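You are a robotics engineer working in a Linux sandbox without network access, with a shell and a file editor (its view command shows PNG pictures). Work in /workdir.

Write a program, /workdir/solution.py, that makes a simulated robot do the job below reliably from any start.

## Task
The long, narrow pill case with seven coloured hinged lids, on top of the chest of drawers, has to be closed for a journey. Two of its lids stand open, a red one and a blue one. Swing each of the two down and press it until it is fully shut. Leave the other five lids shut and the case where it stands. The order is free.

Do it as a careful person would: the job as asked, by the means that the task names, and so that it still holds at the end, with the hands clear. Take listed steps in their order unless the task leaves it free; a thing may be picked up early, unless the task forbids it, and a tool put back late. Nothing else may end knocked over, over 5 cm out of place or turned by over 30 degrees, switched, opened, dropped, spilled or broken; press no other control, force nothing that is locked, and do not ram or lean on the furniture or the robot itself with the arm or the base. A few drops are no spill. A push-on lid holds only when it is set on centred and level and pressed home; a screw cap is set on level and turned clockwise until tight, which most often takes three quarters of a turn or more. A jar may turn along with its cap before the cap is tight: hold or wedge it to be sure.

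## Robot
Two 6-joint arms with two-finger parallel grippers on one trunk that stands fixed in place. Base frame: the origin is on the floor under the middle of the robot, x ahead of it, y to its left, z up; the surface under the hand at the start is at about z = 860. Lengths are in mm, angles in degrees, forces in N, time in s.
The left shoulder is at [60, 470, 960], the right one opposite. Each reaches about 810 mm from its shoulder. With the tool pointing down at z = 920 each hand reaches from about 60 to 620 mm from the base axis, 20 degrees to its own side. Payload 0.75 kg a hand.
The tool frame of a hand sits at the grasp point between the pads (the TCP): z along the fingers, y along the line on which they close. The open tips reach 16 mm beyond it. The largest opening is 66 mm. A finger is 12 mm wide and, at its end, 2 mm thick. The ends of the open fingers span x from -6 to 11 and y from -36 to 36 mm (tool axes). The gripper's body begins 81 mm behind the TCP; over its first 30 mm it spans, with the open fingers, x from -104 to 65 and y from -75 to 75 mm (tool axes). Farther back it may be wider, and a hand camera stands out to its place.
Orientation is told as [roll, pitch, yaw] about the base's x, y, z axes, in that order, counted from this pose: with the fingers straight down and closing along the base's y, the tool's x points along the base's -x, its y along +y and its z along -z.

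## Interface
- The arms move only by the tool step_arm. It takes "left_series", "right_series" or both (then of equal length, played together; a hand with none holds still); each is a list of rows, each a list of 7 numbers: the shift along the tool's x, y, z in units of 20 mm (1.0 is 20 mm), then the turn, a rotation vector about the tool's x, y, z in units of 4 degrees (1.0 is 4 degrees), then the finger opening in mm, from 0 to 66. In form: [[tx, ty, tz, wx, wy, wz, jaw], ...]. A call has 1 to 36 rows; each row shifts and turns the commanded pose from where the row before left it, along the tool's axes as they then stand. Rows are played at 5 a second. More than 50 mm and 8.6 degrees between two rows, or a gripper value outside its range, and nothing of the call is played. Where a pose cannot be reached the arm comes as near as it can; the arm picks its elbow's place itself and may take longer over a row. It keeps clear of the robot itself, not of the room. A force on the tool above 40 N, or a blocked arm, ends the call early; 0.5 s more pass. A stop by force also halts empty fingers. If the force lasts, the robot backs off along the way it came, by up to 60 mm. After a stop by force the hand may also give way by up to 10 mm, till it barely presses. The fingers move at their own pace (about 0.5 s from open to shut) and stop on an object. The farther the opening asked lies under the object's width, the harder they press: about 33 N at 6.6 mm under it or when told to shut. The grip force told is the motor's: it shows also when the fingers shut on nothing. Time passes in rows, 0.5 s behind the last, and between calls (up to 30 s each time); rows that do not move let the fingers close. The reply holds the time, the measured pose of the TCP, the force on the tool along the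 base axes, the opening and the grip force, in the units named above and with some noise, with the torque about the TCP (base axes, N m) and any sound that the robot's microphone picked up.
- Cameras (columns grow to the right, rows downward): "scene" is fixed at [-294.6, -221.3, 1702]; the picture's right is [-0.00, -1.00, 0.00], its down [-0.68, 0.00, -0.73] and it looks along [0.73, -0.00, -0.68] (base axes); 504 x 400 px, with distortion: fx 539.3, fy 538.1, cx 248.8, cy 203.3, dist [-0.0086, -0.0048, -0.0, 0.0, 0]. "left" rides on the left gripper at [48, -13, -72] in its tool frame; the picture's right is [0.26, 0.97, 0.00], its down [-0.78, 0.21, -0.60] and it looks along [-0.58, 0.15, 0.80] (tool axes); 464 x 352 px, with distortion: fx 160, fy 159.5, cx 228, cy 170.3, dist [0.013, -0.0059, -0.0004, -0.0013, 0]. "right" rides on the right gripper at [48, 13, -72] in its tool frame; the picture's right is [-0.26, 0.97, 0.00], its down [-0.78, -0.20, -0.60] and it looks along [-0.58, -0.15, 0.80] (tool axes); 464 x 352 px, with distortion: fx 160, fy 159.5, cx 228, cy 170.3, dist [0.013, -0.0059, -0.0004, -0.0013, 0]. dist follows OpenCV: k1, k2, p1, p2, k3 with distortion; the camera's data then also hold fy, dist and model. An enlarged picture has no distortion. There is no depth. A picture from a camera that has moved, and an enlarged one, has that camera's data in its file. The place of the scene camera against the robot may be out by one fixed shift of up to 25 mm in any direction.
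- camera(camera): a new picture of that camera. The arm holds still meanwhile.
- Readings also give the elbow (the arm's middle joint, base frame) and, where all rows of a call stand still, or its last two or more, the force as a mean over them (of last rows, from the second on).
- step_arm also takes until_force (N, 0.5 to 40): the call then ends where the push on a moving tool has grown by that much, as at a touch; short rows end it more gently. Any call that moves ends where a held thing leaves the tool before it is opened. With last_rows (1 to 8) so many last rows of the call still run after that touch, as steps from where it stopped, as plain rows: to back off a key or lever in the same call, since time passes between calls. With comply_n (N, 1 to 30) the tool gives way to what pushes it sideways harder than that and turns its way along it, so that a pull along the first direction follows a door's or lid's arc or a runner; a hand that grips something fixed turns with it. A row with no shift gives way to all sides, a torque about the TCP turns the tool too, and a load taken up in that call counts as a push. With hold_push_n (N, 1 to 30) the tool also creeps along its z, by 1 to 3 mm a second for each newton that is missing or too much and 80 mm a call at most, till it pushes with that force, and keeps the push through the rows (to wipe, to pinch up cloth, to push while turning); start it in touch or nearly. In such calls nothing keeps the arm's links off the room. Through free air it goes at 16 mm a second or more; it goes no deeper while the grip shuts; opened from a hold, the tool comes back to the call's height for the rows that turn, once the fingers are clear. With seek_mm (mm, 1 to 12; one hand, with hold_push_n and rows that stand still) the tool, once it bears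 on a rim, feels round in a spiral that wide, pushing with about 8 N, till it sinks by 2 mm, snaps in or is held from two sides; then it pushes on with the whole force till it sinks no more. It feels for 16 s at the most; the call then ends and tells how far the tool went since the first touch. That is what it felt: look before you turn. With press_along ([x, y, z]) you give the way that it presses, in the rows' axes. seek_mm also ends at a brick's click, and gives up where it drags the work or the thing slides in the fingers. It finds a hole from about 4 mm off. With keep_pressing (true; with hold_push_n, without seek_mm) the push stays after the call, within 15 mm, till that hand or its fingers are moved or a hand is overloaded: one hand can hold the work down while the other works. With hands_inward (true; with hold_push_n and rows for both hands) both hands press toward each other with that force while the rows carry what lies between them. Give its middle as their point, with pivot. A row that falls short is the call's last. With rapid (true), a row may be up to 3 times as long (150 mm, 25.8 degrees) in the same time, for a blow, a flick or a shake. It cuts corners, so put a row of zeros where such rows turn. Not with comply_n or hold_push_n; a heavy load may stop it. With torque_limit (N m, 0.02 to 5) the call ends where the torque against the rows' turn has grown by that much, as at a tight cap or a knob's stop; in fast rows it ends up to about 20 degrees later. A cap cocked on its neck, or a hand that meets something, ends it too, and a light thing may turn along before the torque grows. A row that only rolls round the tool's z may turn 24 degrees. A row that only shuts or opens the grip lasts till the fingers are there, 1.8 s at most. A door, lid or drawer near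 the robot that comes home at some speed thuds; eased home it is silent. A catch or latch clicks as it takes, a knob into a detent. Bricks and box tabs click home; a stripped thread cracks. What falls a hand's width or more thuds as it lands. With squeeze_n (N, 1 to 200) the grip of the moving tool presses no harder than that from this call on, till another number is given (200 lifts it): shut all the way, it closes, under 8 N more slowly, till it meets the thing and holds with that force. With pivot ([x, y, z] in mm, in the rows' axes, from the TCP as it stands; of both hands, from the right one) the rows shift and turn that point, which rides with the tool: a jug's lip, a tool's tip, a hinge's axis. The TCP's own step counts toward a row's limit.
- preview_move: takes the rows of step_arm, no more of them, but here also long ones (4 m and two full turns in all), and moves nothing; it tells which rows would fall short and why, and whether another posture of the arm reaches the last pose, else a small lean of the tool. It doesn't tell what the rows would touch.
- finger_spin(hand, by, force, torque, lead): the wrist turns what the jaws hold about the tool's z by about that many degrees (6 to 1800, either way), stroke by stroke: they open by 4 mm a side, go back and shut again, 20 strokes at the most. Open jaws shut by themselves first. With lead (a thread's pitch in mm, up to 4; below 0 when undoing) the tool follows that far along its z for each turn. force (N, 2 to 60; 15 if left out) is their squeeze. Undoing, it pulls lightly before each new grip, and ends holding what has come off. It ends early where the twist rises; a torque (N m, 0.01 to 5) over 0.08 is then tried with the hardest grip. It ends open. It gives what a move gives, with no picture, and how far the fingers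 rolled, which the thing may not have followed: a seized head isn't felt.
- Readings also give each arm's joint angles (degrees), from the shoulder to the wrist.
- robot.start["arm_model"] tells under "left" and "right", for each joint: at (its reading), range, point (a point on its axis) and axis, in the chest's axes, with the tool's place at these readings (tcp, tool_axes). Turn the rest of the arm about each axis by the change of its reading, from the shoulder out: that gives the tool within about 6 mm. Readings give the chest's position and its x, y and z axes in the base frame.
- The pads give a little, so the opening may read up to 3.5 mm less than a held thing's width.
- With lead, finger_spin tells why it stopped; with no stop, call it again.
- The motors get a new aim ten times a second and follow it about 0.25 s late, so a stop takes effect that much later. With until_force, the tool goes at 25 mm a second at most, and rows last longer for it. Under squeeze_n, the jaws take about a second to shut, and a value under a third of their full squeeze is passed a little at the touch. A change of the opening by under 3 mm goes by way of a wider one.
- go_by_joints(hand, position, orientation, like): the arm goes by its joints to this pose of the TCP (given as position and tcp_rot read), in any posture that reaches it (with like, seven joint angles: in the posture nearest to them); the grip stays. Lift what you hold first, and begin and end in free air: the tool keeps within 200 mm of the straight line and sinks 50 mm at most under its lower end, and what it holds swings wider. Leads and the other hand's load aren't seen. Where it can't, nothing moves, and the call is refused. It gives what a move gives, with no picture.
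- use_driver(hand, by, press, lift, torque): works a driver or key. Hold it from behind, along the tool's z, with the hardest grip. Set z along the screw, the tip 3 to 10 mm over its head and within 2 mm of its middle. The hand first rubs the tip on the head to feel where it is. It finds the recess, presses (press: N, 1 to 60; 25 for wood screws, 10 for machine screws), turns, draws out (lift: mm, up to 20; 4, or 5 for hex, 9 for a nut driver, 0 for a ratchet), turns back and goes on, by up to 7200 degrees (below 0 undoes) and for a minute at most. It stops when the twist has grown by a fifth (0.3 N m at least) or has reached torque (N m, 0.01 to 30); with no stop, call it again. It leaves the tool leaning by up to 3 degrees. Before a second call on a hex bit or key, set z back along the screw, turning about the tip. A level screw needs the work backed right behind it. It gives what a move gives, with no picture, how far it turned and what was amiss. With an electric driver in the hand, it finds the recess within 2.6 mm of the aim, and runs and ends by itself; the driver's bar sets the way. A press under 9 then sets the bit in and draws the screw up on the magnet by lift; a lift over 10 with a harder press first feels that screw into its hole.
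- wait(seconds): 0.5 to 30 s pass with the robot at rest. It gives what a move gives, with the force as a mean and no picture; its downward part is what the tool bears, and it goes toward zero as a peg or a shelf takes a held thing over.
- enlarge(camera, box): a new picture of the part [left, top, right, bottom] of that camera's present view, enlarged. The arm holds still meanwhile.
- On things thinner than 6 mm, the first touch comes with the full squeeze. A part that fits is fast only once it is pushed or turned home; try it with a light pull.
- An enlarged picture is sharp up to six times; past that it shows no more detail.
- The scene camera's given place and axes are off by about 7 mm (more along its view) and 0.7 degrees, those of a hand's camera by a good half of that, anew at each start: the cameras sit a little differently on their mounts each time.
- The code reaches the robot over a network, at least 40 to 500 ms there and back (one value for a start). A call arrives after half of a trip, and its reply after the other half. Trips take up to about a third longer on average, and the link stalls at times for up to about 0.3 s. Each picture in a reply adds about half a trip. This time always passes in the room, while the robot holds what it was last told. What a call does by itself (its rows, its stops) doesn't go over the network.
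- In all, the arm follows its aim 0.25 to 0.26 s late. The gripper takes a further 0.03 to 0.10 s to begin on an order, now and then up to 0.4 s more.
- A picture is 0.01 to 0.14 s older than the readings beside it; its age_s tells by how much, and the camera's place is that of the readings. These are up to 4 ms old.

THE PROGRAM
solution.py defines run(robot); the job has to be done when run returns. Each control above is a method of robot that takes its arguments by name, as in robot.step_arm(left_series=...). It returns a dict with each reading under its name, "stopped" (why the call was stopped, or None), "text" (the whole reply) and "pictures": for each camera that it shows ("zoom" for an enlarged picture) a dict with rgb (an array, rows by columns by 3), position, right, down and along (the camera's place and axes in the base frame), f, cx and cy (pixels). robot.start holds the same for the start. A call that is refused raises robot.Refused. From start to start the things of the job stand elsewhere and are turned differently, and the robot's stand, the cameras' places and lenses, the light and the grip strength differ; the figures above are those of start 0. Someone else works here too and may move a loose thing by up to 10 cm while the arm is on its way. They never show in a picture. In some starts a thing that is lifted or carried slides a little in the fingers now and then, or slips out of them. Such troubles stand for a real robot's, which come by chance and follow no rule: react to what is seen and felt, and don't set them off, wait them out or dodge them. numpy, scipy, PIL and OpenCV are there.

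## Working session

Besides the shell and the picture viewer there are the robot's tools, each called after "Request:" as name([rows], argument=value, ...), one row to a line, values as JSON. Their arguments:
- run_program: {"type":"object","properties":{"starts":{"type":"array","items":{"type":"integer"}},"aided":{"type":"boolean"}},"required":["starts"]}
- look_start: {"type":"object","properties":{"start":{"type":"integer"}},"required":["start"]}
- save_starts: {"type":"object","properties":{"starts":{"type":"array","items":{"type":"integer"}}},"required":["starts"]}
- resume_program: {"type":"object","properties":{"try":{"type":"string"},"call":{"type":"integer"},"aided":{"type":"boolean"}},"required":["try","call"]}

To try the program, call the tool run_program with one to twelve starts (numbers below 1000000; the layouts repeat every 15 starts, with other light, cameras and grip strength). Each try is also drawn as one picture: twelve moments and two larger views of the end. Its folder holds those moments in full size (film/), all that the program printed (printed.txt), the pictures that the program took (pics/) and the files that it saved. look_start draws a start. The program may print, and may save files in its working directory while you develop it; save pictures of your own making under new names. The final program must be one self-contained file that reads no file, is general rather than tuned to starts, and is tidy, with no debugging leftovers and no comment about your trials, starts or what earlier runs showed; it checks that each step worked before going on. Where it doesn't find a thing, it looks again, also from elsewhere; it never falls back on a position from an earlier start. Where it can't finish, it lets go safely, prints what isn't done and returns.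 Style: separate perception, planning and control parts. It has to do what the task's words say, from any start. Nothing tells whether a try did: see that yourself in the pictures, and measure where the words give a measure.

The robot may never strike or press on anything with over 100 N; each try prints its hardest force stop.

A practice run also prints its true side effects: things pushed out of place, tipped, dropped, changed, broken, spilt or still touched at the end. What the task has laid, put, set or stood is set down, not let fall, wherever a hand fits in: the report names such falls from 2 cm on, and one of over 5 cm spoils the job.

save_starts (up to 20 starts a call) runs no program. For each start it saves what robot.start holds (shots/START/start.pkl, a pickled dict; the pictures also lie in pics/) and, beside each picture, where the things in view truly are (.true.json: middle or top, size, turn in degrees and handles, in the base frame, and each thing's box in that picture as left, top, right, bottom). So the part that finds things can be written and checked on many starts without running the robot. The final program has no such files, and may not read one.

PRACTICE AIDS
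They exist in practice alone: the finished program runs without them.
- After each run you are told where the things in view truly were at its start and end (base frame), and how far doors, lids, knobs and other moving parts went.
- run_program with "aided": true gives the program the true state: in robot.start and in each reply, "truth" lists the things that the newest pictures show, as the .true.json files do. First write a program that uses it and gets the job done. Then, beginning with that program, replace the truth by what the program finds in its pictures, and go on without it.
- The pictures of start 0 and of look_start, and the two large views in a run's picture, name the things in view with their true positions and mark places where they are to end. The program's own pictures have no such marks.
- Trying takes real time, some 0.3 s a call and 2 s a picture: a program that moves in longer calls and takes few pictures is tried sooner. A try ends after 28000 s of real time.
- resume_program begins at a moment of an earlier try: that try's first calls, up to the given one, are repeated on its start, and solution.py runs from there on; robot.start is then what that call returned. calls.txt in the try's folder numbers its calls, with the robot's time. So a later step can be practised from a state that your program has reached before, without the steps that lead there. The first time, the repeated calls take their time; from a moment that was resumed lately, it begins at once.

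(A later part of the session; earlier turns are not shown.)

View /workdir/pics/m0.png

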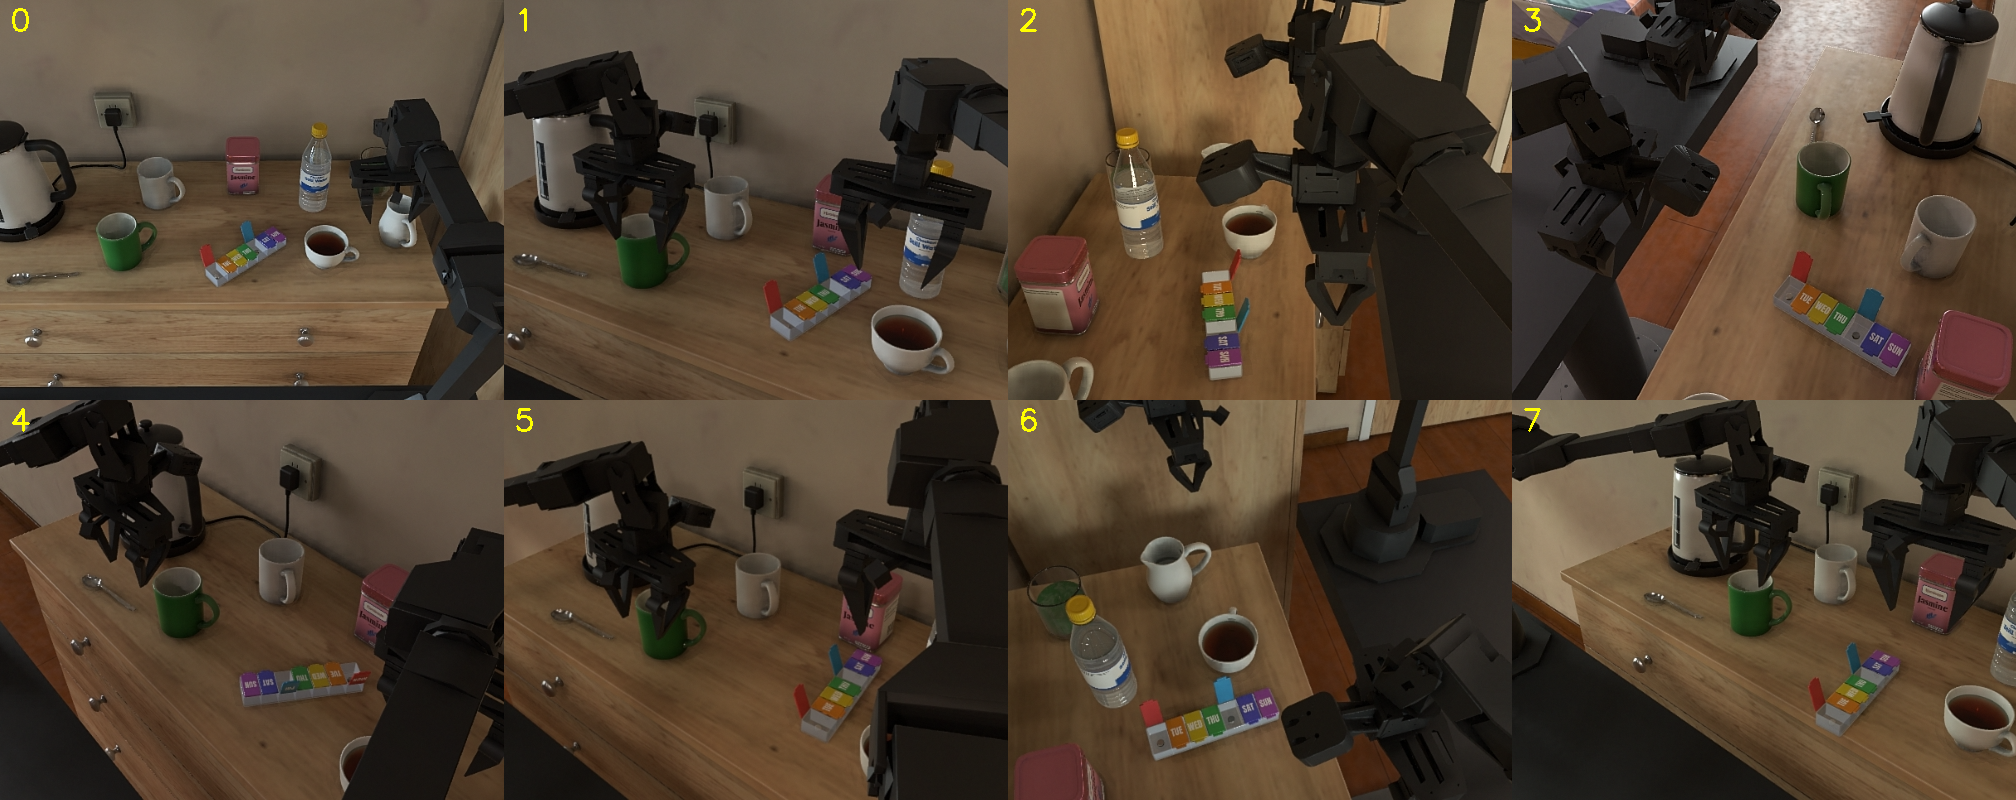

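View /workdir/pics/m1.png

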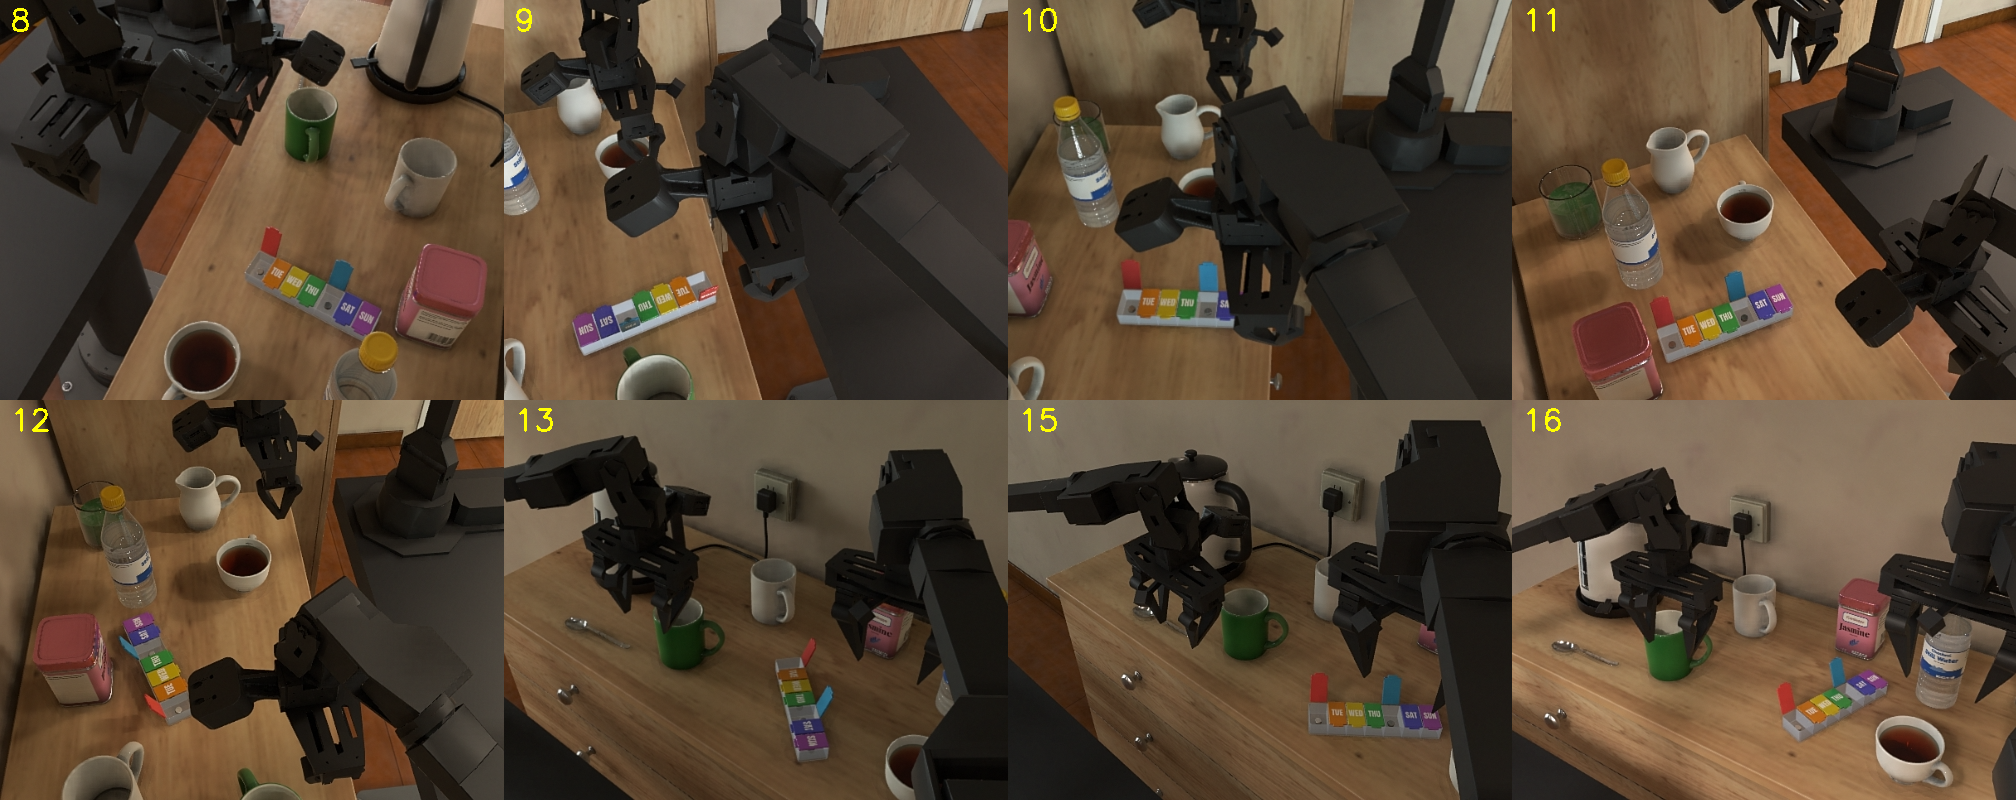

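```bash
cd /workdir; python3 -c "
import pickle,numpy as np,json
for s in list(range(14))+[15,16,17,18,19]:
    d=pickle.load(open(f'shots/{s}/start.pkl','rb'))
    t=json.load(open(f'shots/{s}/pics/000_scene.true.json'))['things']
    print('==',s,d['left_position'],d['right_position'],d['chest position'],d['pictures']['scene']['position'],d['pictures']['scene']['f'],d['pictures']['scene']['rgb'].shape, d['pictures']['right']['f'])
    for x in t:
        if x['name']=='pill box': print('  ',x)
    for x in t:
        if 'day lid' in x['name'] and x['now']>5: print('  ',x)
    print('    ',[(x['name'],x['centre'],x.get('size')) for x in t if 'day lid' not in x['name'] and x['name']!='pill box'])
"
```

```text
== 0 [401.9, 591.7, 1012.7] [364.9, -453.9, 1070.5] [-0.1, 0.1, 960.0] [-294.6 -221.3 1702. ] 539.3 (400, 504, 3) 160.0
   {'name': 'pill box', 'centre': [449.0, -209.0, 871.0], 'size': [184.0, 42.0, 22.0], 'yaw': -51.0, 'tilt': 0, 'foot_top_z': [860.0, 882.0], 'box': [205, 235, 286, 287]}
   {'name': 'Monday lid', 'centre': [422.0, -130.0, 904.0], 'handles': [[427.0, -126.0, 925.0]], 'moves': 'turns', 'axis': [-0.63, 0.77, 0.0], 'pivot': [416.0, -135.0, 883.0], 'now': 110.0, 'shut_open': [0.0, 125.0], 'box': [200, 244, 215, 267]}
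   {'name': 'Friday lid', 'centre': [488.0, -211.0, 904.0], 'handles': [[493.0, -206.0, 925.0]], 'moves': 'turns', 'axis': [-0.63, 0.77, 0.0], 'pivot': [482.0, -216.0, 883.0], 'now': 110.0, 'shut_open': [0.0, 125.0], 'box': [240, 221, 255, 243]}
     [('teacup', [440.0, -380.0, 891.0], [112.0, 86.0, 62.0]), ('milk jug', [490.0, -530.0, 910.0], [115.0, 75.0, 100.0]), ('lid', [620.0, -360.0, 1070.0], [32.0, 32.0, 13.0]), ('water bottle', [620.0, -360.0, 966.0], [64.0, 64.0, 213.0]), ('kettle lid', [590.0, 294.0, 1075.0], None), ('jar candle', [680.0, -510.0, 905.0], [80.0, 80.0, 90.0]), ('Monday tablet', [399.0, -149.0, 866.0], [10.0, 10.0, 4.0]), ('kettle', [589.0, 266.0, 974.0], [219.0, 156.0, 196.0])]
== 1 [290.1, 7.1, 1031.1] [331.9, -302.8, 1054.6] [-0.2, -0.1, 959.8] [-166.5 -363.3 1394.2] 539.3 (400, 504, 3) 160.0
   {'name': 'pill box', 'centre': [459.0, -188.0, 871.0], 'size': [184.0, 42.0, 22.0], 'yaw': -22.0, 'tilt': 0, 'foot_top_z': [860.0, 882.0], 'box': [266, 278, 368, 341]}
   {'name': 'Monday lid', 'centre': [397.0, -132.0, 904.0], 'handles': [[400.0, -126.0, 925.0]], 'moves': 'turns', 'axis': [-0.93, 0.37, 0.0], 'pivot': [394.0, -140.0, 883.0], 'now': 110.0, 'shut_open': [0.0, 125.0], 'box': [260, 280, 279, 314]}
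   {'name': 'Friday lid', 'centre': [494.0, -170.0, 904.0], 'handles': [[496.0, -164.0, 925.0]], 'moves': 'turns', 'axis': [-0.93, 0.37, 0.0], 'pivot': [491.0, -178.0, 883.0], 'now': 110.0, 'shut_open': [0.0, 125.0], 'box': [309, 252, 325, 284]}
     [('teacup', [390.0, -330.0, 891.0], [112.0, 86.0, 62.0]), ('mug', [410.0, 80.0, 907.0], [116.0, 78.0, 95.0]), ('lid', [570.0, -310.0, 1070.0], [32.0, 32.0, 13.0]), ('Monday tablet', [386.0, -159.0, 866.0], [10.0, 10.0, 4.0]), ('water bottle', [570.0, -310.0, 966.0], [64.0, 64.0, 213.0]), ('milk jug', [440.0, -480.0, 910.0], [115.0, 75.0, 100.0]), ('teaspoon', [350.0, 250.0, 867.0], [140.0, 29.0, 14.0]), ('mug', [580.0, 30.0, 907.0], [116.0, 78.0, 95.0])]
== 2 [284.6, 59.2, 1087.7] [293.8, -198.2, 1098.1] [-0.0, -0.1, 960.1] [ 317.2  445.6 1433.1] 539.3 (400, 504, 3) 160.0
   {'name': 'pill box', 'centre': [419.0, -98.0, 871.0], 'size': [184.0, 42.0, 22.0], 'yaw': 102.0, 'tilt': 0, 'foot_top_z': [860.0, 882.0], 'box': [194, 270, 235, 380]}
   {'name': 'Monday lid', 'centre': [407.0, -180.0, 904.0], 'handles': [[401.0, -182.0, 925.0]], 'moves': 'turns', 'axis': [0.21, -0.98, 0.0], 'pivot': [415.0, -179.0, 883.0], 'now': 110.0, 'shut_open': [0.0, 125.0], 'box': [221, 249, 233, 280]}
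   {'name': 'Friday lid', 'centre': [385.0, -79.0, 904.0], 'handles': [[379.0, -80.0, 925.0]], 'moves': 'turns', 'axis': [0.21, -0.98, 0.0], 'pivot': [393.0, -77.0, 883.0], 'now': 110.0, 'shut_open': [0.0, 125.0], 'box': [228, 298, 241, 333]}
     [('mug', [410.0, 130.0, 907.0], [116.0, 78.0, 95.0]), ('teacup', [390.0, -280.0, 891.0], [112.0, 86.0, 62.0]), ('lid', [570.0, -260.0, 1070.0], [32.0, 32.0, 13.0]), ('water bottle', [570.0, -260.0, 966.0], [64.0, 64.0, 213.0]), ('milk jug', [440.0, -430.0, 910.0], [115.0, 75.0, 100.0]), ('teaspoon', [350.0, 300.0, 867.0], [140.0, 29.0, 14.0]), ('mug', [580.0, 80.0, 907.0], [116.0, 78.0, 95.0]), ('kettle switch', [443.0, 343.0, 898.0], None)]
== 3 [269.7, 108.1, 1077.4] [313.8, -164.6, 1058.0] [0.0, -0.1, 959.9] [ 572.6 -429.1 1508.6] 539.3 (400, 504, 3) 160.0
   {'name': 'pill box', 'centre': [542.0, -63.0, 871.0], 'size': [184.0, 42.0, 22.0], 'yaw': -14.0, 'tilt': 0, 'foot_top_z': [860.0, 882.0], 'box': [261, 275, 399, 376]}
   {'name': 'Monday lid', 'centre': [474.0, -15.0, 904.0], 'handles': [[475.0, -9.0, 925.0]], 'moves': 'turns', 'axis': [-0.97, 0.25, 0.0], 'pivot': [472.0, -23.0, 883.0], 'now': 110.0, 'shut_open': [0.0, 125.0], 'box': [279, 251, 301, 283]}
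   {'name': 'Friday lid', 'centre': [574.0, -41.0, 904.0], 'handles': [[576.0, -35.0, 925.0]], 'moves': 'turns', 'axis': [-0.97, 0.25, 0.0], 'pivot': [572.0, -49.0, 883.0], 'now': 110.0, 'shut_open': [0.0, 125.0], 'box': [345, 288, 372, 322]}
     [('teacup', [440.0, -280.0, 891.0], [112.0, 86.0, 62.0]), ('mug', [460.0, 130.0, 907.0], [116.0, 78.0, 95.0]), ('Monday tablet', [466.0, -44.0, 866.0], [10.0, 10.0, 4.0]), ('teaspoon', [400.0, 300.0, 867.0], [140.0, 29.0, 14.0]), ('lid', [620.0, -260.0, 1070.0], [32.0, 32.0, 13.0]), ('Friday tablet', [567.0, -69.0, 866.0], [10.0, 10.0, 4.0]), ('water bottle', [620.0, -260.0, 966.0], [64.0, 64.0, 213.0]), ('milk jug', [490.0, -430.0, 910.0], [115.0, 75.0, 100.0])]
== 4 [289.0, 26.6, 1080.3] [368.6, -379.1, 1071.5] [0.1, 0.1, 960.0] [  36.1 -471.  1514.8] 539.3 (400, 504, 3) 160.0
   {'name': 'pill box', 'centre': [453.0, -140.0, 871.0], 'size': [184.0, 42.0, 22.0], 'yaw': 147.0, 'tilt': 0, 'foot_top_z': [860.0, 882.0], 'box': [240, 262, 364, 307]}
   {'name': 'Monday lid', 'centre': [503.0, -207.0, 904.0], 'handles': [[499.0, -212.0, 925.0]], 'moves': 'turns', 'axis': [0.84, -0.54, 0.0], 'pivot': [507.0, -200.0, 883.0], 'now': 110.0, 'shut_open': [0.0, 125.0], 'box': [348, 271, 371, 285]}
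   {'name': 'Friday lid', 'centre': [415.0, -151.0, 904.0], 'handles': [[412.0, -156.0, 925.0]], 'moves': 'turns', 'axis': [0.84, -0.54, 0.0], 'pivot': [420.0, -144.0, 883.0], 'now': 110.0, 'shut_open': [0.0, 125.0], 'box': [280, 280, 299, 294]}
     [('teacup', [390.0, -330.0, 891.0], [112.0, 86.0, 62.0]), ('milk jug', [440.0, -480.0, 910.0], [115.0, 75.0, 100.0]), ('lid', [570.0, -310.0, 1070.0], [32.0, 32.0, 13.0]), ('mug', [410.0, 80.0, 907.0], [116.0, 78.0, 95.0]), ('water bottle', [570.0, -310.0, 966.0], [64.0, 64.0, 213.0]), ('teaspoon', [350.0, 250.0, 867.0], [140.0, 29.0, 14.0]), ('jar candle', [630.0, -460.0, 905.0], [80.0, 80.0, 90.0]), ('mug', [580.0, 30.0, 907.0], [116.0, 78.0, 95.0])]
== 5 [289.6, -3.0, 1031.5] [351.3, -307.7, 1118.2] [-0.0, -0.0, 960.2] [ -65.1 -449.4 1444.3] 539.3 (400, 504, 3) 160.0
   {'name': 'pill box', 'centre': [483.0, -198.0, 871.0], 'size': [184.0, 42.0, 22.0], 'yaw': 4.0, 'tilt': 0, 'foot_top_z': [860.0, 882.0], 'box': [297, 260, 378, 343]}
   {'name': 'Monday lid', 'centre': [403.0, -175.0, 904.0], 'handles': [[402.0, -169.0, 925.0]], 'moves': 'turns', 'axis': [-1.0, -0.08, 0.0], 'pivot': [404.0, -183.0, 883.0], 'now': 110.0, 'shut_open': [0.0, 125.0], 'box': [289, 284, 306, 319]}
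   {'name': 'Friday lid', 'centre': [507.0, -167.0, 904.0], 'handles': [[506.0, -160.0, 925.0]], 'moves': 'turns', 'axis': [-1.0, -0.08, 0.0], 'pivot': [507.0, -175.0, 883.0], 'now': 110.0, 'shut_open': [0.0, 125.0], 'box': [324, 244, 339, 275]}
     [('mug', [410.0, 80.0, 907.0], [116.0, 78.0, 95.0]), ('lid', [570.0, -310.0, 1070.0], [32.0, 32.0, 13.0]), ('teacup', [390.0, -330.0, 891.0], [112.0, 86.0, 62.0]), ('Monday tablet', [405.0, -204.0, 866.0], [10.0, 10.0, 4.0]), ('water bottle', [570.0, -310.0, 966.0], [64.0, 64.0, 213.0]), ('milk jug', [440.0, -480.0, 910.0], [115.0, 75.0, 100.0]), ('teaspoon', [350.0, 250.0, 867.0], [140.0, 29.0, 14.0]), ('mug', [580.0, 30.0, 907.0], [116.0, 78.0, 95.0])]
== 6 [290.0, 5.7, 1053.4] [405.2, -439.2, 1103.1] [-0.1, 0.1, 960.0] [ 447.1  167.8 1576.7] 539.3 (400, 504, 3) 160.0
   {'name': 'pill box', 'centre': [441.0, -165.0, 871.0], 'size': [184.0, 42.0, 22.0], 'yaw': -175.0, 'tilt': 0, 'foot_top_z': [860.0, 882.0], 'box': [138, 289, 271, 361]}
   {'name': 'Monday lid', 'centre': [521.0, -187.0, 904.0], 'handles': [[522.0, -194.0, 925.0]], 'moves': 'turns', 'axis': [1.0, 0.09, 0.0], 'pivot': [521.0, -179.0, 883.0], 'now': 110.0, 'shut_open': [0.0, 125.0], 'box': [131, 299, 156, 328]}
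   {'name': 'Friday lid', 'centre': [418.0, -196.0, 904.0], 'handles': [[418.0, -203.0, 925.0]], 'moves': 'turns', 'axis': [1.0, 0.09, 0.0], 'pivot': [417.0, -188.0, 883.0], 'now': 110.0, 'shut_open': [0.0, 125.0], 'box': [206, 276, 226, 304]}
     [('milk jug', [440.0, -430.0, 910.0], [115.0, 75.0, 100.0]), ('mug', [410.0, 130.0, 907.0], [116.0, 78.0, 95.0]), ('lid', [570.0, -260.0, 1070.0], [32.0, 32.0, 13.0]), ('teacup', [390.0, -280.0, 891.0], [112.0, 86.0, 62.0]), ('Friday tablet', [415.0, -167.0, 866.0], [10.0, 10.0, 4.0]), ('water bottle', [570.0, -260.0, 966.0], [64.0, 64.0, 213.0]), ('jar candle', [630.0, -410.0, 905.0], [80.0, 80.0, 90.0]), ('Monday tablet', [519.0, -158.0, 866.0], [10.0, 10.0, 4.0])]
== 7 [285.6, 51.6, 1066.5] [290.2, -203.0, 1104.9] [-0.0, -0.3, 959.9] [-176.5 -402.1 1426.5] 539.3 (400, 504, 3) 160.0
   {'name': 'pill box', 'centre': [371.0, -104.0, 871.0], 'size': [184.0, 42.0, 22.0], 'yaw': 3.0, 'tilt': 0, 'foot_top_z': [860.0, 882.0], 'box': [304, 260, 388, 337]}
   {'name': 'Monday lid', 'centre': [292.0, -79.0, 904.0], 'handles': [[291.0, -73.0, 925.0]], 'moves': 'turns', 'axis': [-1.0, -0.06, 0.0], 'pivot': [292.0, -87.0, 883.0], 'now': 110.0, 'shut_open': [0.0, 125.0], 'box': [296, 277, 314, 311]}
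   {'name': 'Friday lid', 'centre': [395.0, -73.0, 904.0], 'handles': [[395.0, -67.0, 925.0]], 'moves': 'turns', 'axis': [-1.0, -0.06, 0.0], 'pivot': [396.0, -81.0, 883.0], 'now': 110.0, 'shut_open': [0.0, 125.0], 'box': [334, 242, 349, 274]}
     [('mug', [410.0, 130.0, 907.0], [116.0, 78.0, 95.0]), ('teacup', [390.0, -280.0, 891.0], [112.0, 86.0, 62.0]), ('Monday tablet', [293.0, -108.0, 866.0], [10.0, 10.0, 4.0]), ('lid', [570.0, -260.0, 1070.0], [32.0, 32.0, 13.0]), ('water bottle', [570.0, -260.0, 966.0], [64.0, 64.0, 213.0]), ('milk jug', [440.0, -430.0, 910.0], [115.0, 75.0, 100.0]), ('teaspoon', [350.0, 300.0, 867.0], [140.0, 29.0, 14.0]), ('mug', [580.0, 80.0, 907.0], [116.0, 78.0, 95.0])]
== 8 [353.9, 21.0, 1030.9] [290.1, -203.4, 1144.9] [-0.0, 0.2, 960.0] [ 519.  -461.5 1536.3] 539.3 (400, 504, 3) 160.0
   {'name': 'pill box', 'centre': [487.0, -124.0, 871.0], 'size': [184.0, 42.0, 22.0], 'yaw': -10.0, 'tilt': 0, 'foot_top_z': [860.0, 882.0], 'box': [245, 251, 382, 341]}
   {'name': 'Monday lid', 'centre': [416.0, -81.0, 904.0], 'handles': [[417.0, -75.0, 925.0]], 'moves': 'turns', 'axis': [-0.98, 0.18, 0.0], 'pivot': [414.0, -89.0, 883.0], 'now': 110.0, 'shut_open': [0.0, 125.0], 'box': [260, 227, 282, 257]}
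   {'name': 'Friday lid', 'centre': [518.0, -100.0, 904.0], 'handles': [[519.0, -93.0, 925.0]], 'moves': 'turns', 'axis': [-0.98, 0.18, 0.0], 'pivot': [516.0, -108.0, 883.0], 'now': 110.0, 'shut_open': [0.0, 125.0], 'box': [328, 260, 353, 291]}
     [('mug', [410.0, 130.0, 907.0], [116.0, 78.0, 95.0]), ('Monday tablet', [410.0, -110.0, 866.0], [10.0, 10.0, 4.0]), ('Friday tablet', [513.0, -129.0, 866.0], [10.0, 10.0, 4.0]), ('mug', [580.0, 80.0, 907.0], [116.0, 78.0, 95.0]), ('teacup', [390.0, -280.0, 891.0], [112.0, 86.0, 62.0]), ('lid', [570.0, -260.0, 1070.0], [32.0, 32.0, 13.0]), ('lid', [640.0, -100.0, 967.0], [82.0, 82.0, 18.0]), ('top chest drawer', [445.0, 50.0, 731.0], None)]
== 9 [283.9, 60.0, 1089.3] [367.5, -200.5, 1032.3] [-0.0, 0.0, 959.9] [ 371.8  362.6 1504.6] 539.3 (400, 504, 3) 160.0
   {'name': 'pill box', 'centre': [403.0, -50.0, 871.0], 'size': [184.0, 42.0, 22.0], 'yaw': 10.0, 'tilt': 0, 'foot_top_z': [860.0, 882.0], 'box': [68, 271, 212, 356]}
   {'name': 'Monday lid', 'centre': [321.0, -35.0, 904.0], 'handles': [[320.0, -29.0, 925.0]], 'moves': 'turns', 'axis': [-0.98, -0.18, 0.0], 'pivot': [323.0, -43.0, 883.0], 'now': 110.0, 'shut_open': [0.0, 125.0], 'box': [194, 285, 215, 301]}
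   {'name': 'Friday lid', 'centre': [423.0, -17.0, 904.0], 'handles': [[422.0, -10.0, 925.0]], 'moves': 'turns', 'axis': [-0.98, -0.18, 0.0], 'pivot': [425.0, -25.0, 883.0], 'now': 110.0, 'shut_open': [0.0, 125.0], 'box': [115, 317, 137, 333]}
     [('teacup', [390.0, -330.0, 891.0], [112.0, 86.0, 62.0]), ('Monday tablet', [326.0, -64.0, 866.0], [10.0, 10.0, 4.0]), ('mug', [410.0, 80.0, 907.0], [116.0, 78.0, 95.0]), ('Friday tablet', [429.0, -45.0, 866.0], [10.0, 10.0, 4.0]), ('water bottle', [570.0, -310.0, 966.0], [64.0, 64.0, 213.0]), ('lid', [640.0, -150.0, 967.0], [82.0, 82.0, 18.0]), ('tea tin', [640.0, -150.0, 916.0], [74.0, 74.0, 113.0]), ('teaspoon', [350.0, 250.0, 867.0], [140.0, 29.0, 14.0])]
== 10 [286.6, 45.1, 1077.4] [346.3, -283.4, 1083.1] [-0.1, 0.1, 960.1] [ 284.3  323.7 1500. ] 539.3 (400, 504, 3) 160.0
   {'name': 'pill box', 'centre': [400.0, -81.0, 871.0], 'size': [184.0, 42.0, 22.0], 'yaw': -180.0, 'tilt': 0, 'foot_top_z': [860.0, 882.0], 'box': [108, 289, 226, 328]}
   {'name': 'Monday lid', 'centre': [478.0, -109.0, 904.0], 'handles': [[478.0, -116.0, 925.0]], 'moves': 'turns', 'axis': [1.0, 0.01, 0.0], 'pivot': [478.0, -101.0, 883.0], 'now': 110.0, 'shut_open': [0.0, 125.0], 'box': [113, 260, 133, 289]}
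   {'name': 'Friday lid', 'centre': [374.0, -110.0, 904.0], 'handles': [[374.0, -117.0, 925.0]], 'moves': 'turns', 'axis': [1.0, 0.01, 0.0], 'pivot': [374.0, -102.0, 883.0], 'now': 110.0, 'shut_open': [0.0, 125.0], 'box': [191, 262, 210, 291]}
     [('teacup', [390.0, -280.0, 891.0], [112.0, 86.0, 62.0]), ('lid', [570.0, -260.0, 1070.0], [32.0, 32.0, 13.0]), ('mug', [410.0, 130.0, 907.0], [116.0, 78.0, 95.0]), ('milk jug', [440.0, -430.0, 910.0], [115.0, 75.0, 100.0]), ('Friday tablet', [374.0, -81.0, 866.0], [10.0, 10.0, 4.0]), ('water bottle', [570.0, -260.0, 966.0], [64.0, 64.0, 213.0]), ('Monday tablet', [478.0, -80.0, 866.0], [10.0, 10.0, 4.0]), ('mug', [580.0, 80.0, 907.0], [116.0, 78.0, 95.0])]
== 11 [352.3, 34.0, 1030.8] [316.0, -327.4, 1143.4] [-0.1, -0.1, 960.0] [ 610.5  225.1 1519.6] 539.3 (400, 504, 3) 160.0
   {'name': 'pill box', 'centre': [494.0, -169.0, 871.0], 'size': [184.0, 42.0, 22.0], 'yaw': 177.0, 'tilt': 0, 'foot_top_z': [860.0, 882.0], 'box': [145, 286, 281, 363]}
   {'name': 'Monday lid', 'centre': [570.0, -202.0, 904.0], 'handles': [[570.0, -209.0, 925.0]], 'moves': 'turns', 'axis': [1.0, -0.05, 0.0], 'pivot': [571.0, -194.0, 883.0], 'now': 110.0, 'shut_open': [0.0, 125.0], 'box': [138, 296, 162, 328]}
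   {'name': 'Friday lid', 'centre': [466.0, -197.0, 904.0], 'handles': [[466.0, -203.0, 925.0]], 'moves': 'turns', 'axis': [1.0, -0.05, 0.0], 'pivot': [467.0, -189.0, 883.0], 'now': 110.0, 'shut_open': [0.0, 125.0], 'box': [212, 270, 234, 302]}
     [('mug', [410.0, 80.0, 907.0], [116.0, 78.0, 95.0]), ('lid', [570.0, -310.0, 1070.0], [32.0, 32.0, 13.0]), ('teacup', [390.0, -330.0, 891.0], [112.0, 86.0, 62.0]), ('mug', [580.0, 30.0, 907.0], [116.0, 78.0, 95.0]), ('Friday tablet', [468.0, -168.0, 866.0], [10.0, 10.0, 4.0]), ('teaspoon', [350.0, 250.0, 867.0], [140.0, 29.0, 14.0]), ('milk jug', [440.0, -480.0, 910.0], [115.0, 75.0, 100.0]), ('top chest drawer', [445.0, 0.0, 731.0], None)]
== 12 [351.6, 39.7, 1031.1] [356.1, -284.4, 1073.0] [-0.0, -0.0, 959.9] [ 442.8  257.8 1554.6] 539.3 (400, 504, 3) 160.0
   {'name': 'Monday lid', 'centre': [535.0, -79.0, 904.0], 'handles': [[541.0, -76.0, 925.0]], 'moves': 'turns', 'axis': [-0.36, 0.93, 0.0], 'pivot': [527.0, -82.0, 883.0], 'now': 110.0, 'shut_open': [0.0, 125.0], 'box': [144, 294, 166, 318]}
   {'name': 'Friday lid', 'centre': [573.0, -176.0, 904.0], 'handles': [[579.0, -173.0, 925.0]], 'moves': 'turns', 'axis': [-0.36, 0.93, 0.0], 'pivot': [565.0, -179.0, 883.0], 'now': 110.0, 'shut_open': [0.0, 125.0], 'box': [118, 236, 139, 260]}
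     [('mug', [410.0, 80.0, 907.0], [116.0, 78.0, 95.0]), ('teacup', [390.0, -330.0, 891.0], [112.0, 86.0, 62.0]), ('lid', [570.0, -310.0, 1070.0], [32.0, 32.0, 13.0]), ('water bottle', [570.0, -310.0, 966.0], [64.0, 64.0, 213.0]), ('Monday tablet', [508.0, -89.0, 866.0], [10.0, 10.0, 4.0]), ('mug', [580.0, 30.0, 907.0], [116.0, 78.0, 95.0]), ('milk jug', [440.0, -480.0, 910.0], [115.0, 75.0, 100.0]), ('teaspoon', [350.0, 250.0, 867.0], [140.0, 29.0, 14.0]), ('Friday tablet', [545.0, -186.0, 866.0], [10.0, 10.0, 4.0])]
== 13 [288.3, 33.4, 1062.6] [359.7, -257.9, 1091.3] [0.1, 0.2, 960.0] [ -55.5 -386.8 1483.6] 539.3 (400, 504, 3) 160.0
   {'name': 'pill box', 'centre': [422.0, -124.0, 871.0], 'size': [184.0, 42.0, 22.0], 'yaw': -135.0, 'tilt': 0, 'foot_top_z': [860.0, 882.0], 'box': [271, 257, 325, 362]}
   {'name': 'Monday lid', 'centre': [498.0, -89.0, 904.0], 'handles': [[502.0, -94.0, 925.0]], 'moves': 'turns', 'axis': [0.7, 0.71, 0.0], 'pivot': [492.0, -83.0, 883.0], 'now': 110.0, 'shut_open': [0.0, 125.0], 'box': [297, 238, 312, 267]}
   {'name': 'Friday lid', 'centre': [424.0, -163.0, 904.0], 'handles': [[429.0, -168.0, 925.0]], 'moves': 'turns', 'axis': [0.7, 0.71, 0.0], 'pivot': [419.0, -157.0, 883.0], 'now': 110.0, 'shut_open': [0.0, 125.0], 'box': [312, 285, 329, 318]}
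     [('mug', [410.0, 80.0, 907.0], [116.0, 78.0, 95.0]), ('teacup', [390.0, -330.0, 891.0], [112.0, 86.0, 62.0]), ('lid', [570.0, -310.0, 1070.0], [32.0, 32.0, 13.0]), ('water bottle', [570.0, -310.0, 966.0], [64.0, 64.0, 213.0]), ('Friday tablet', [404.0, -142.0, 866.0], [10.0, 10.0, 4.0]), ('milk jug', [440.0, -480.0, 910.0], [115.0, 75.0, 100.0]), ('teaspoon', [350.0, 250.0, 867.0], [140.0, 29.0, 14.0]), ('lid', [640.0, -150.0, 967.0], [82.0, 82.0, 18.0])]
== 15 [289.5, 12.3, 1031.7] [287.1, -304.9, 1134.1] [0.0, 0.2, 960.1] [ -53.8 -448.4 1467.2] 539.3 (400, 504, 3) 160.0
   {'name': 'pill box', 'centre': [449.0, -209.0, 871.0], 'size': [184.0, 42.0, 22.0], 'yaw': -51.0, 'tilt': 0, 'foot_top_z': [860.0, 882.0], 'box': [300, 303, 435, 339]}
   {'name': 'Monday lid', 'centre': [422.0, -130.0, 904.0], 'handles': [[427.0, -126.0, 925.0]], 'moves': 'turns', 'axis': [-0.64, 0.77, 0.0], 'pivot': [416.0, -135.0, 883.0], 'now': 110.0, 'shut_open': [0.0, 125.0], 'box': [302, 273, 320, 302]}
   {'name': 'Friday lid', 'centre': [488.0, -210.0, 904.0], 'handles': [[493.0, -206.0, 925.0]], 'moves': 'turns', 'axis': [-0.64, 0.77, 0.0], 'pivot': [482.0, -216.0, 883.0], 'now': 110.0, 'shut_open': [0.0, 125.0], 'box': [374, 275, 393, 304]}
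     [('mug', [460.0, 30.0, 907.0], [116.0, 78.0, 95.0]), ('Monday tablet', [400.0, -149.0, 866.0], [10.0, 10.0, 4.0]), ('teaspoon', [400.0, 200.0, 867.0], [140.0, 29.0, 14.0]), ('teacup', [440.0, -380.0, 891.0], [112.0, 86.0, 62.0]), ('Friday tablet', [466.0, -229.0, 866.0], [10.0, 10.0, 4.0]), ('lid', [620.0, -360.0, 1070.0], [32.0, 32.0, 13.0]), ('top chest drawer', [495.0, -50.0, 731.0], None), ('mug', [630.0, -20.0, 907.0], [116.0, 78.0, 95.0])]
== 16 [290.2, -14.6, 1031.0] [303.3, -361.0, 1108.4] [-0.1, 0.0, 960.0] [-135.4 -431.5 1434.2] 539.3 (400, 504, 3) 160.0
   {'name': 'pill box', 'centre': [459.0, -188.0, 871.0], 'size': [184.0, 42.0, 22.0], 'yaw': -22.0, 'tilt': 0, 'foot_top_z': [860.0, 882.0], 'box': [270, 282, 376, 343]}
   {'name': 'Monday lid', 'centre': [397.0, -132.0, 904.0], 'handles': [[400.0, -126.0, 925.0]], 'moves': 'turns', 'axis': [-0.93, 0.37, 0.0], 'pivot': [394.0, -140.0, 883.0], 'now': 110.0, 'shut_open': [0.0, 125.0], 'box': [265, 282, 283, 314]}
   {'name': 'Friday lid', 'centre': [494.0, -170.0, 904.0], 'handles': [[496.0, -164.0, 925.0]], 'moves': 'turns', 'axis': [-0.93, 0.37, 0.0], 'pivot': [491.0, -178.0, 883.0], 'now': 110.0, 'shut_open': [0.0, 125.0], 'box': [318, 257, 334, 288]}
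     [('mug', [410.0, 80.0, 907.0], [116.0, 78.0, 95.0]), ('teacup', [390.0, -330.0, 891.0], [112.0, 86.0, 62.0]), ('Monday tablet', [386.0, -159.0, 866.0], [10.0, 10.0, 4.0]), ('lid', [570.0, -310.0, 1070.0], [32.0, 32.0, 13.0]), ('milk jug', [440.0, -480.0, 910.0], [115.0, 75.0, 100.0]), ('water bottle', [570.0, -310.0, 966.0], [64.0, 64.0, 213.0]), ('mug', [580.0, 30.0, 907.0], [116.0, 78.0, 95.0]), ('teaspoon', [350.0, 250.0, 867.0], [140.0, 29.0, 14.0]), ('top chest drawer', [445.0, 0.0, 731.0], None)]
== 17 [349.3, 61.3, 1031.9] [369.2, -340.6, 1090.4] [0.1, -0.0, 960.0] [ 578.5 -428.4 1541.5] 539.3 (400, 504, 3) 160.0
   {'name': 'pill box', 'centre': [419.0, -98.0, 871.0], 'size': [184.0, 42.0, 22.0], 'yaw': 102.0, 'tilt': 0, 'foot_top_z': [860.0, 882.0], 'box': [284, 274, 361, 389]}
   {'name': 'Monday lid', 'centre': [407.0, -180.0, 904.0], 'handles': [[401.0, -182.0, 925.0]], 'moves': 'turns', 'axis': [0.21, -0.98, 0.0], 'pivot': [415.0, -179.0, 883.0], 'now': 110.0, 'shut_open': [0.0, 125.0], 'box': [275, 333, 293, 367]}
   {'name': 'Friday lid', 'centre': [385.0, -79.0, 904.0], 'handles': [[379.0, -80.0, 925.0]], 'moves': 'turns', 'axis': [0.21, -0.98, 0.0], 'pivot': [393.0, -77.0, 883.0], 'now': 110.0, 'shut_open': [0.0, 125.0], 'box': [309, 269, 324, 302]}
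     [('mug', [410.0, 130.0, 907.0], [116.0, 78.0, 95.0]), ('Saturday tablet', [408.0, -47.0, 866.0], [10.0, 10.0, 4.0]), ('teacup', [390.0, -280.0, 891.0], [112.0, 86.0, 62.0]), ('lid', [570.0, -260.0, 1070.0], [32.0, 32.0, 13.0]), ('milk jug', [440.0, -430.0, 910.0], [115.0, 75.0, 100.0]), ('Friday tablet', [413.0, -73.0, 866.0], [10.0, 10.0, 4.0]), ('water bottle', [570.0, -260.0, 966.0], [64.0, 64.0, 213.0]), ('mug', [580.0, 80.0, 907.0], [116.0, 78.0, 95.0])]
== 18 [339.0, 102.2, 1032.1] [320.4, -151.3, 1033.5] [-0.0, 0.2, 960.1] [ 273.5  449.9 1465.8] 539.3 (400, 504, 3) 160.0
   {'name': 'pill box', 'centre': [542.0, -63.0, 871.0], 'size': [184.0, 42.0, 22.0], 'yaw': -14.0, 'tilt': 0, 'foot_top_z': [860.0, 882.0], 'box': [113, 263, 229, 321]}
   {'name': 'Monday lid', 'centre': [474.0, -15.0, 904.0], 'handles': [[475.0, -9.0, 925.0]], 'moves': 'turns', 'axis': [-0.97, 0.25, 0.0], 'pivot': [472.0, -23.0, 883.0], 'now': 110.0, 'shut_open': [0.0, 125.0], 'box': [191, 291, 213, 311]}
   {'name': 'Friday lid', 'centre': [574.0, -41.0, 904.0], 'handles': [[576.0, -35.0, 925.0]], 'moves': 'turns', 'axis': [-0.97, 0.25, 0.0], 'pivot': [572.0, -49.0, 883.0], 'now': 110.0, 'shut_open': [0.0, 125.0], 'box': [131, 266, 153, 285]}
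     [('mug', [460.0, 130.0, 907.0], [116.0, 78.0, 95.0]), ('teacup', [440.0, -280.0, 891.0], [112.0, 86.0, 62.0]), ('Monday tablet', [466.0, -44.0, 866.0], [10.0, 10.0, 4.0]), ('teaspoon', [400.0, 300.0, 867.0], [140.0, 29.0, 14.0]), ('kettle switch', [493.0, 343.0, 898.0], None), ('mug', [630.0, 80.0, 907.0], [116.0, 78.0, 95.0]), ('lid', [620.0, -260.0, 1070.0], [32.0, 32.0, 13.0]), ('water bottle', [620.0, -260.0, 966.0], [64.0, 64.0, 213.0])]
== 19 [289.7, 3.7, 1031.0] [402.5, -296.2, 1033.8] [-0.3, 0.0, 959.9] [ 401.2  333.4 1468. ] 539.3 (400, 504, 3) 160.0
   {'name': 'pill box', 'centre': [453.0, -140.0, 871.0], 'size': [184.0, 42.0, 22.0], 'yaw': 147.0, 'tilt': 0, 'foot_top_z': [860.0, 882.0], 'box': [208, 280, 329, 376]}
   {'name': 'Monday lid', 'centre': [503.0, -207.0, 904.0], 'handles': [[499.0, -212.0, 925.0]], 'moves': 'turns', 'axis': [0.84, -0.54, 0.0], 'pivot': [507.0, -200.0, 883.0], 'now': 110.0, 'shut_open': [0.0, 125.0], 'box': [228, 254, 248, 286]}
   {'name': 'Friday lid', 'centre': [415.0, -151.0, 904.0], 'handles': [[412.0, -156.0, 925.0]], 'moves': 'turns', 'axis': [0.84, -0.54, 0.0], 'pivot': [420.0, -144.0, 883.0], 'now': 110.0, 'shut_open': [0.0, 125.0], 'box': [284, 290, 306, 324]}
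     [('teacup', [390.0, -330.0, 891.0], [112.0, 86.0, 62.0]), ('lid', [570.0, -310.0, 1070.0], [32.0, 32.0, 13.0]), ('water bottle', [570.0, -310.0, 966.0], [64.0, 64.0, 213.0]), ('mug', [410.0, 80.0, 907.0], [116.0, 78.0, 95.0]), ('milk jug', [440.0, -480.0, 910.0], [115.0, 75.0, 100.0]), ('Monday tablet', [519.0, -182.0, 866.0], [10.0, 10.0, 4.0]), ('Friday tablet', [431.0, -126.0, 866.0], [10.0, 10.0, 4.0]), ('lid', [640.0, -150.0, 967.0], [82.0, 82.0, 18.0])]
```

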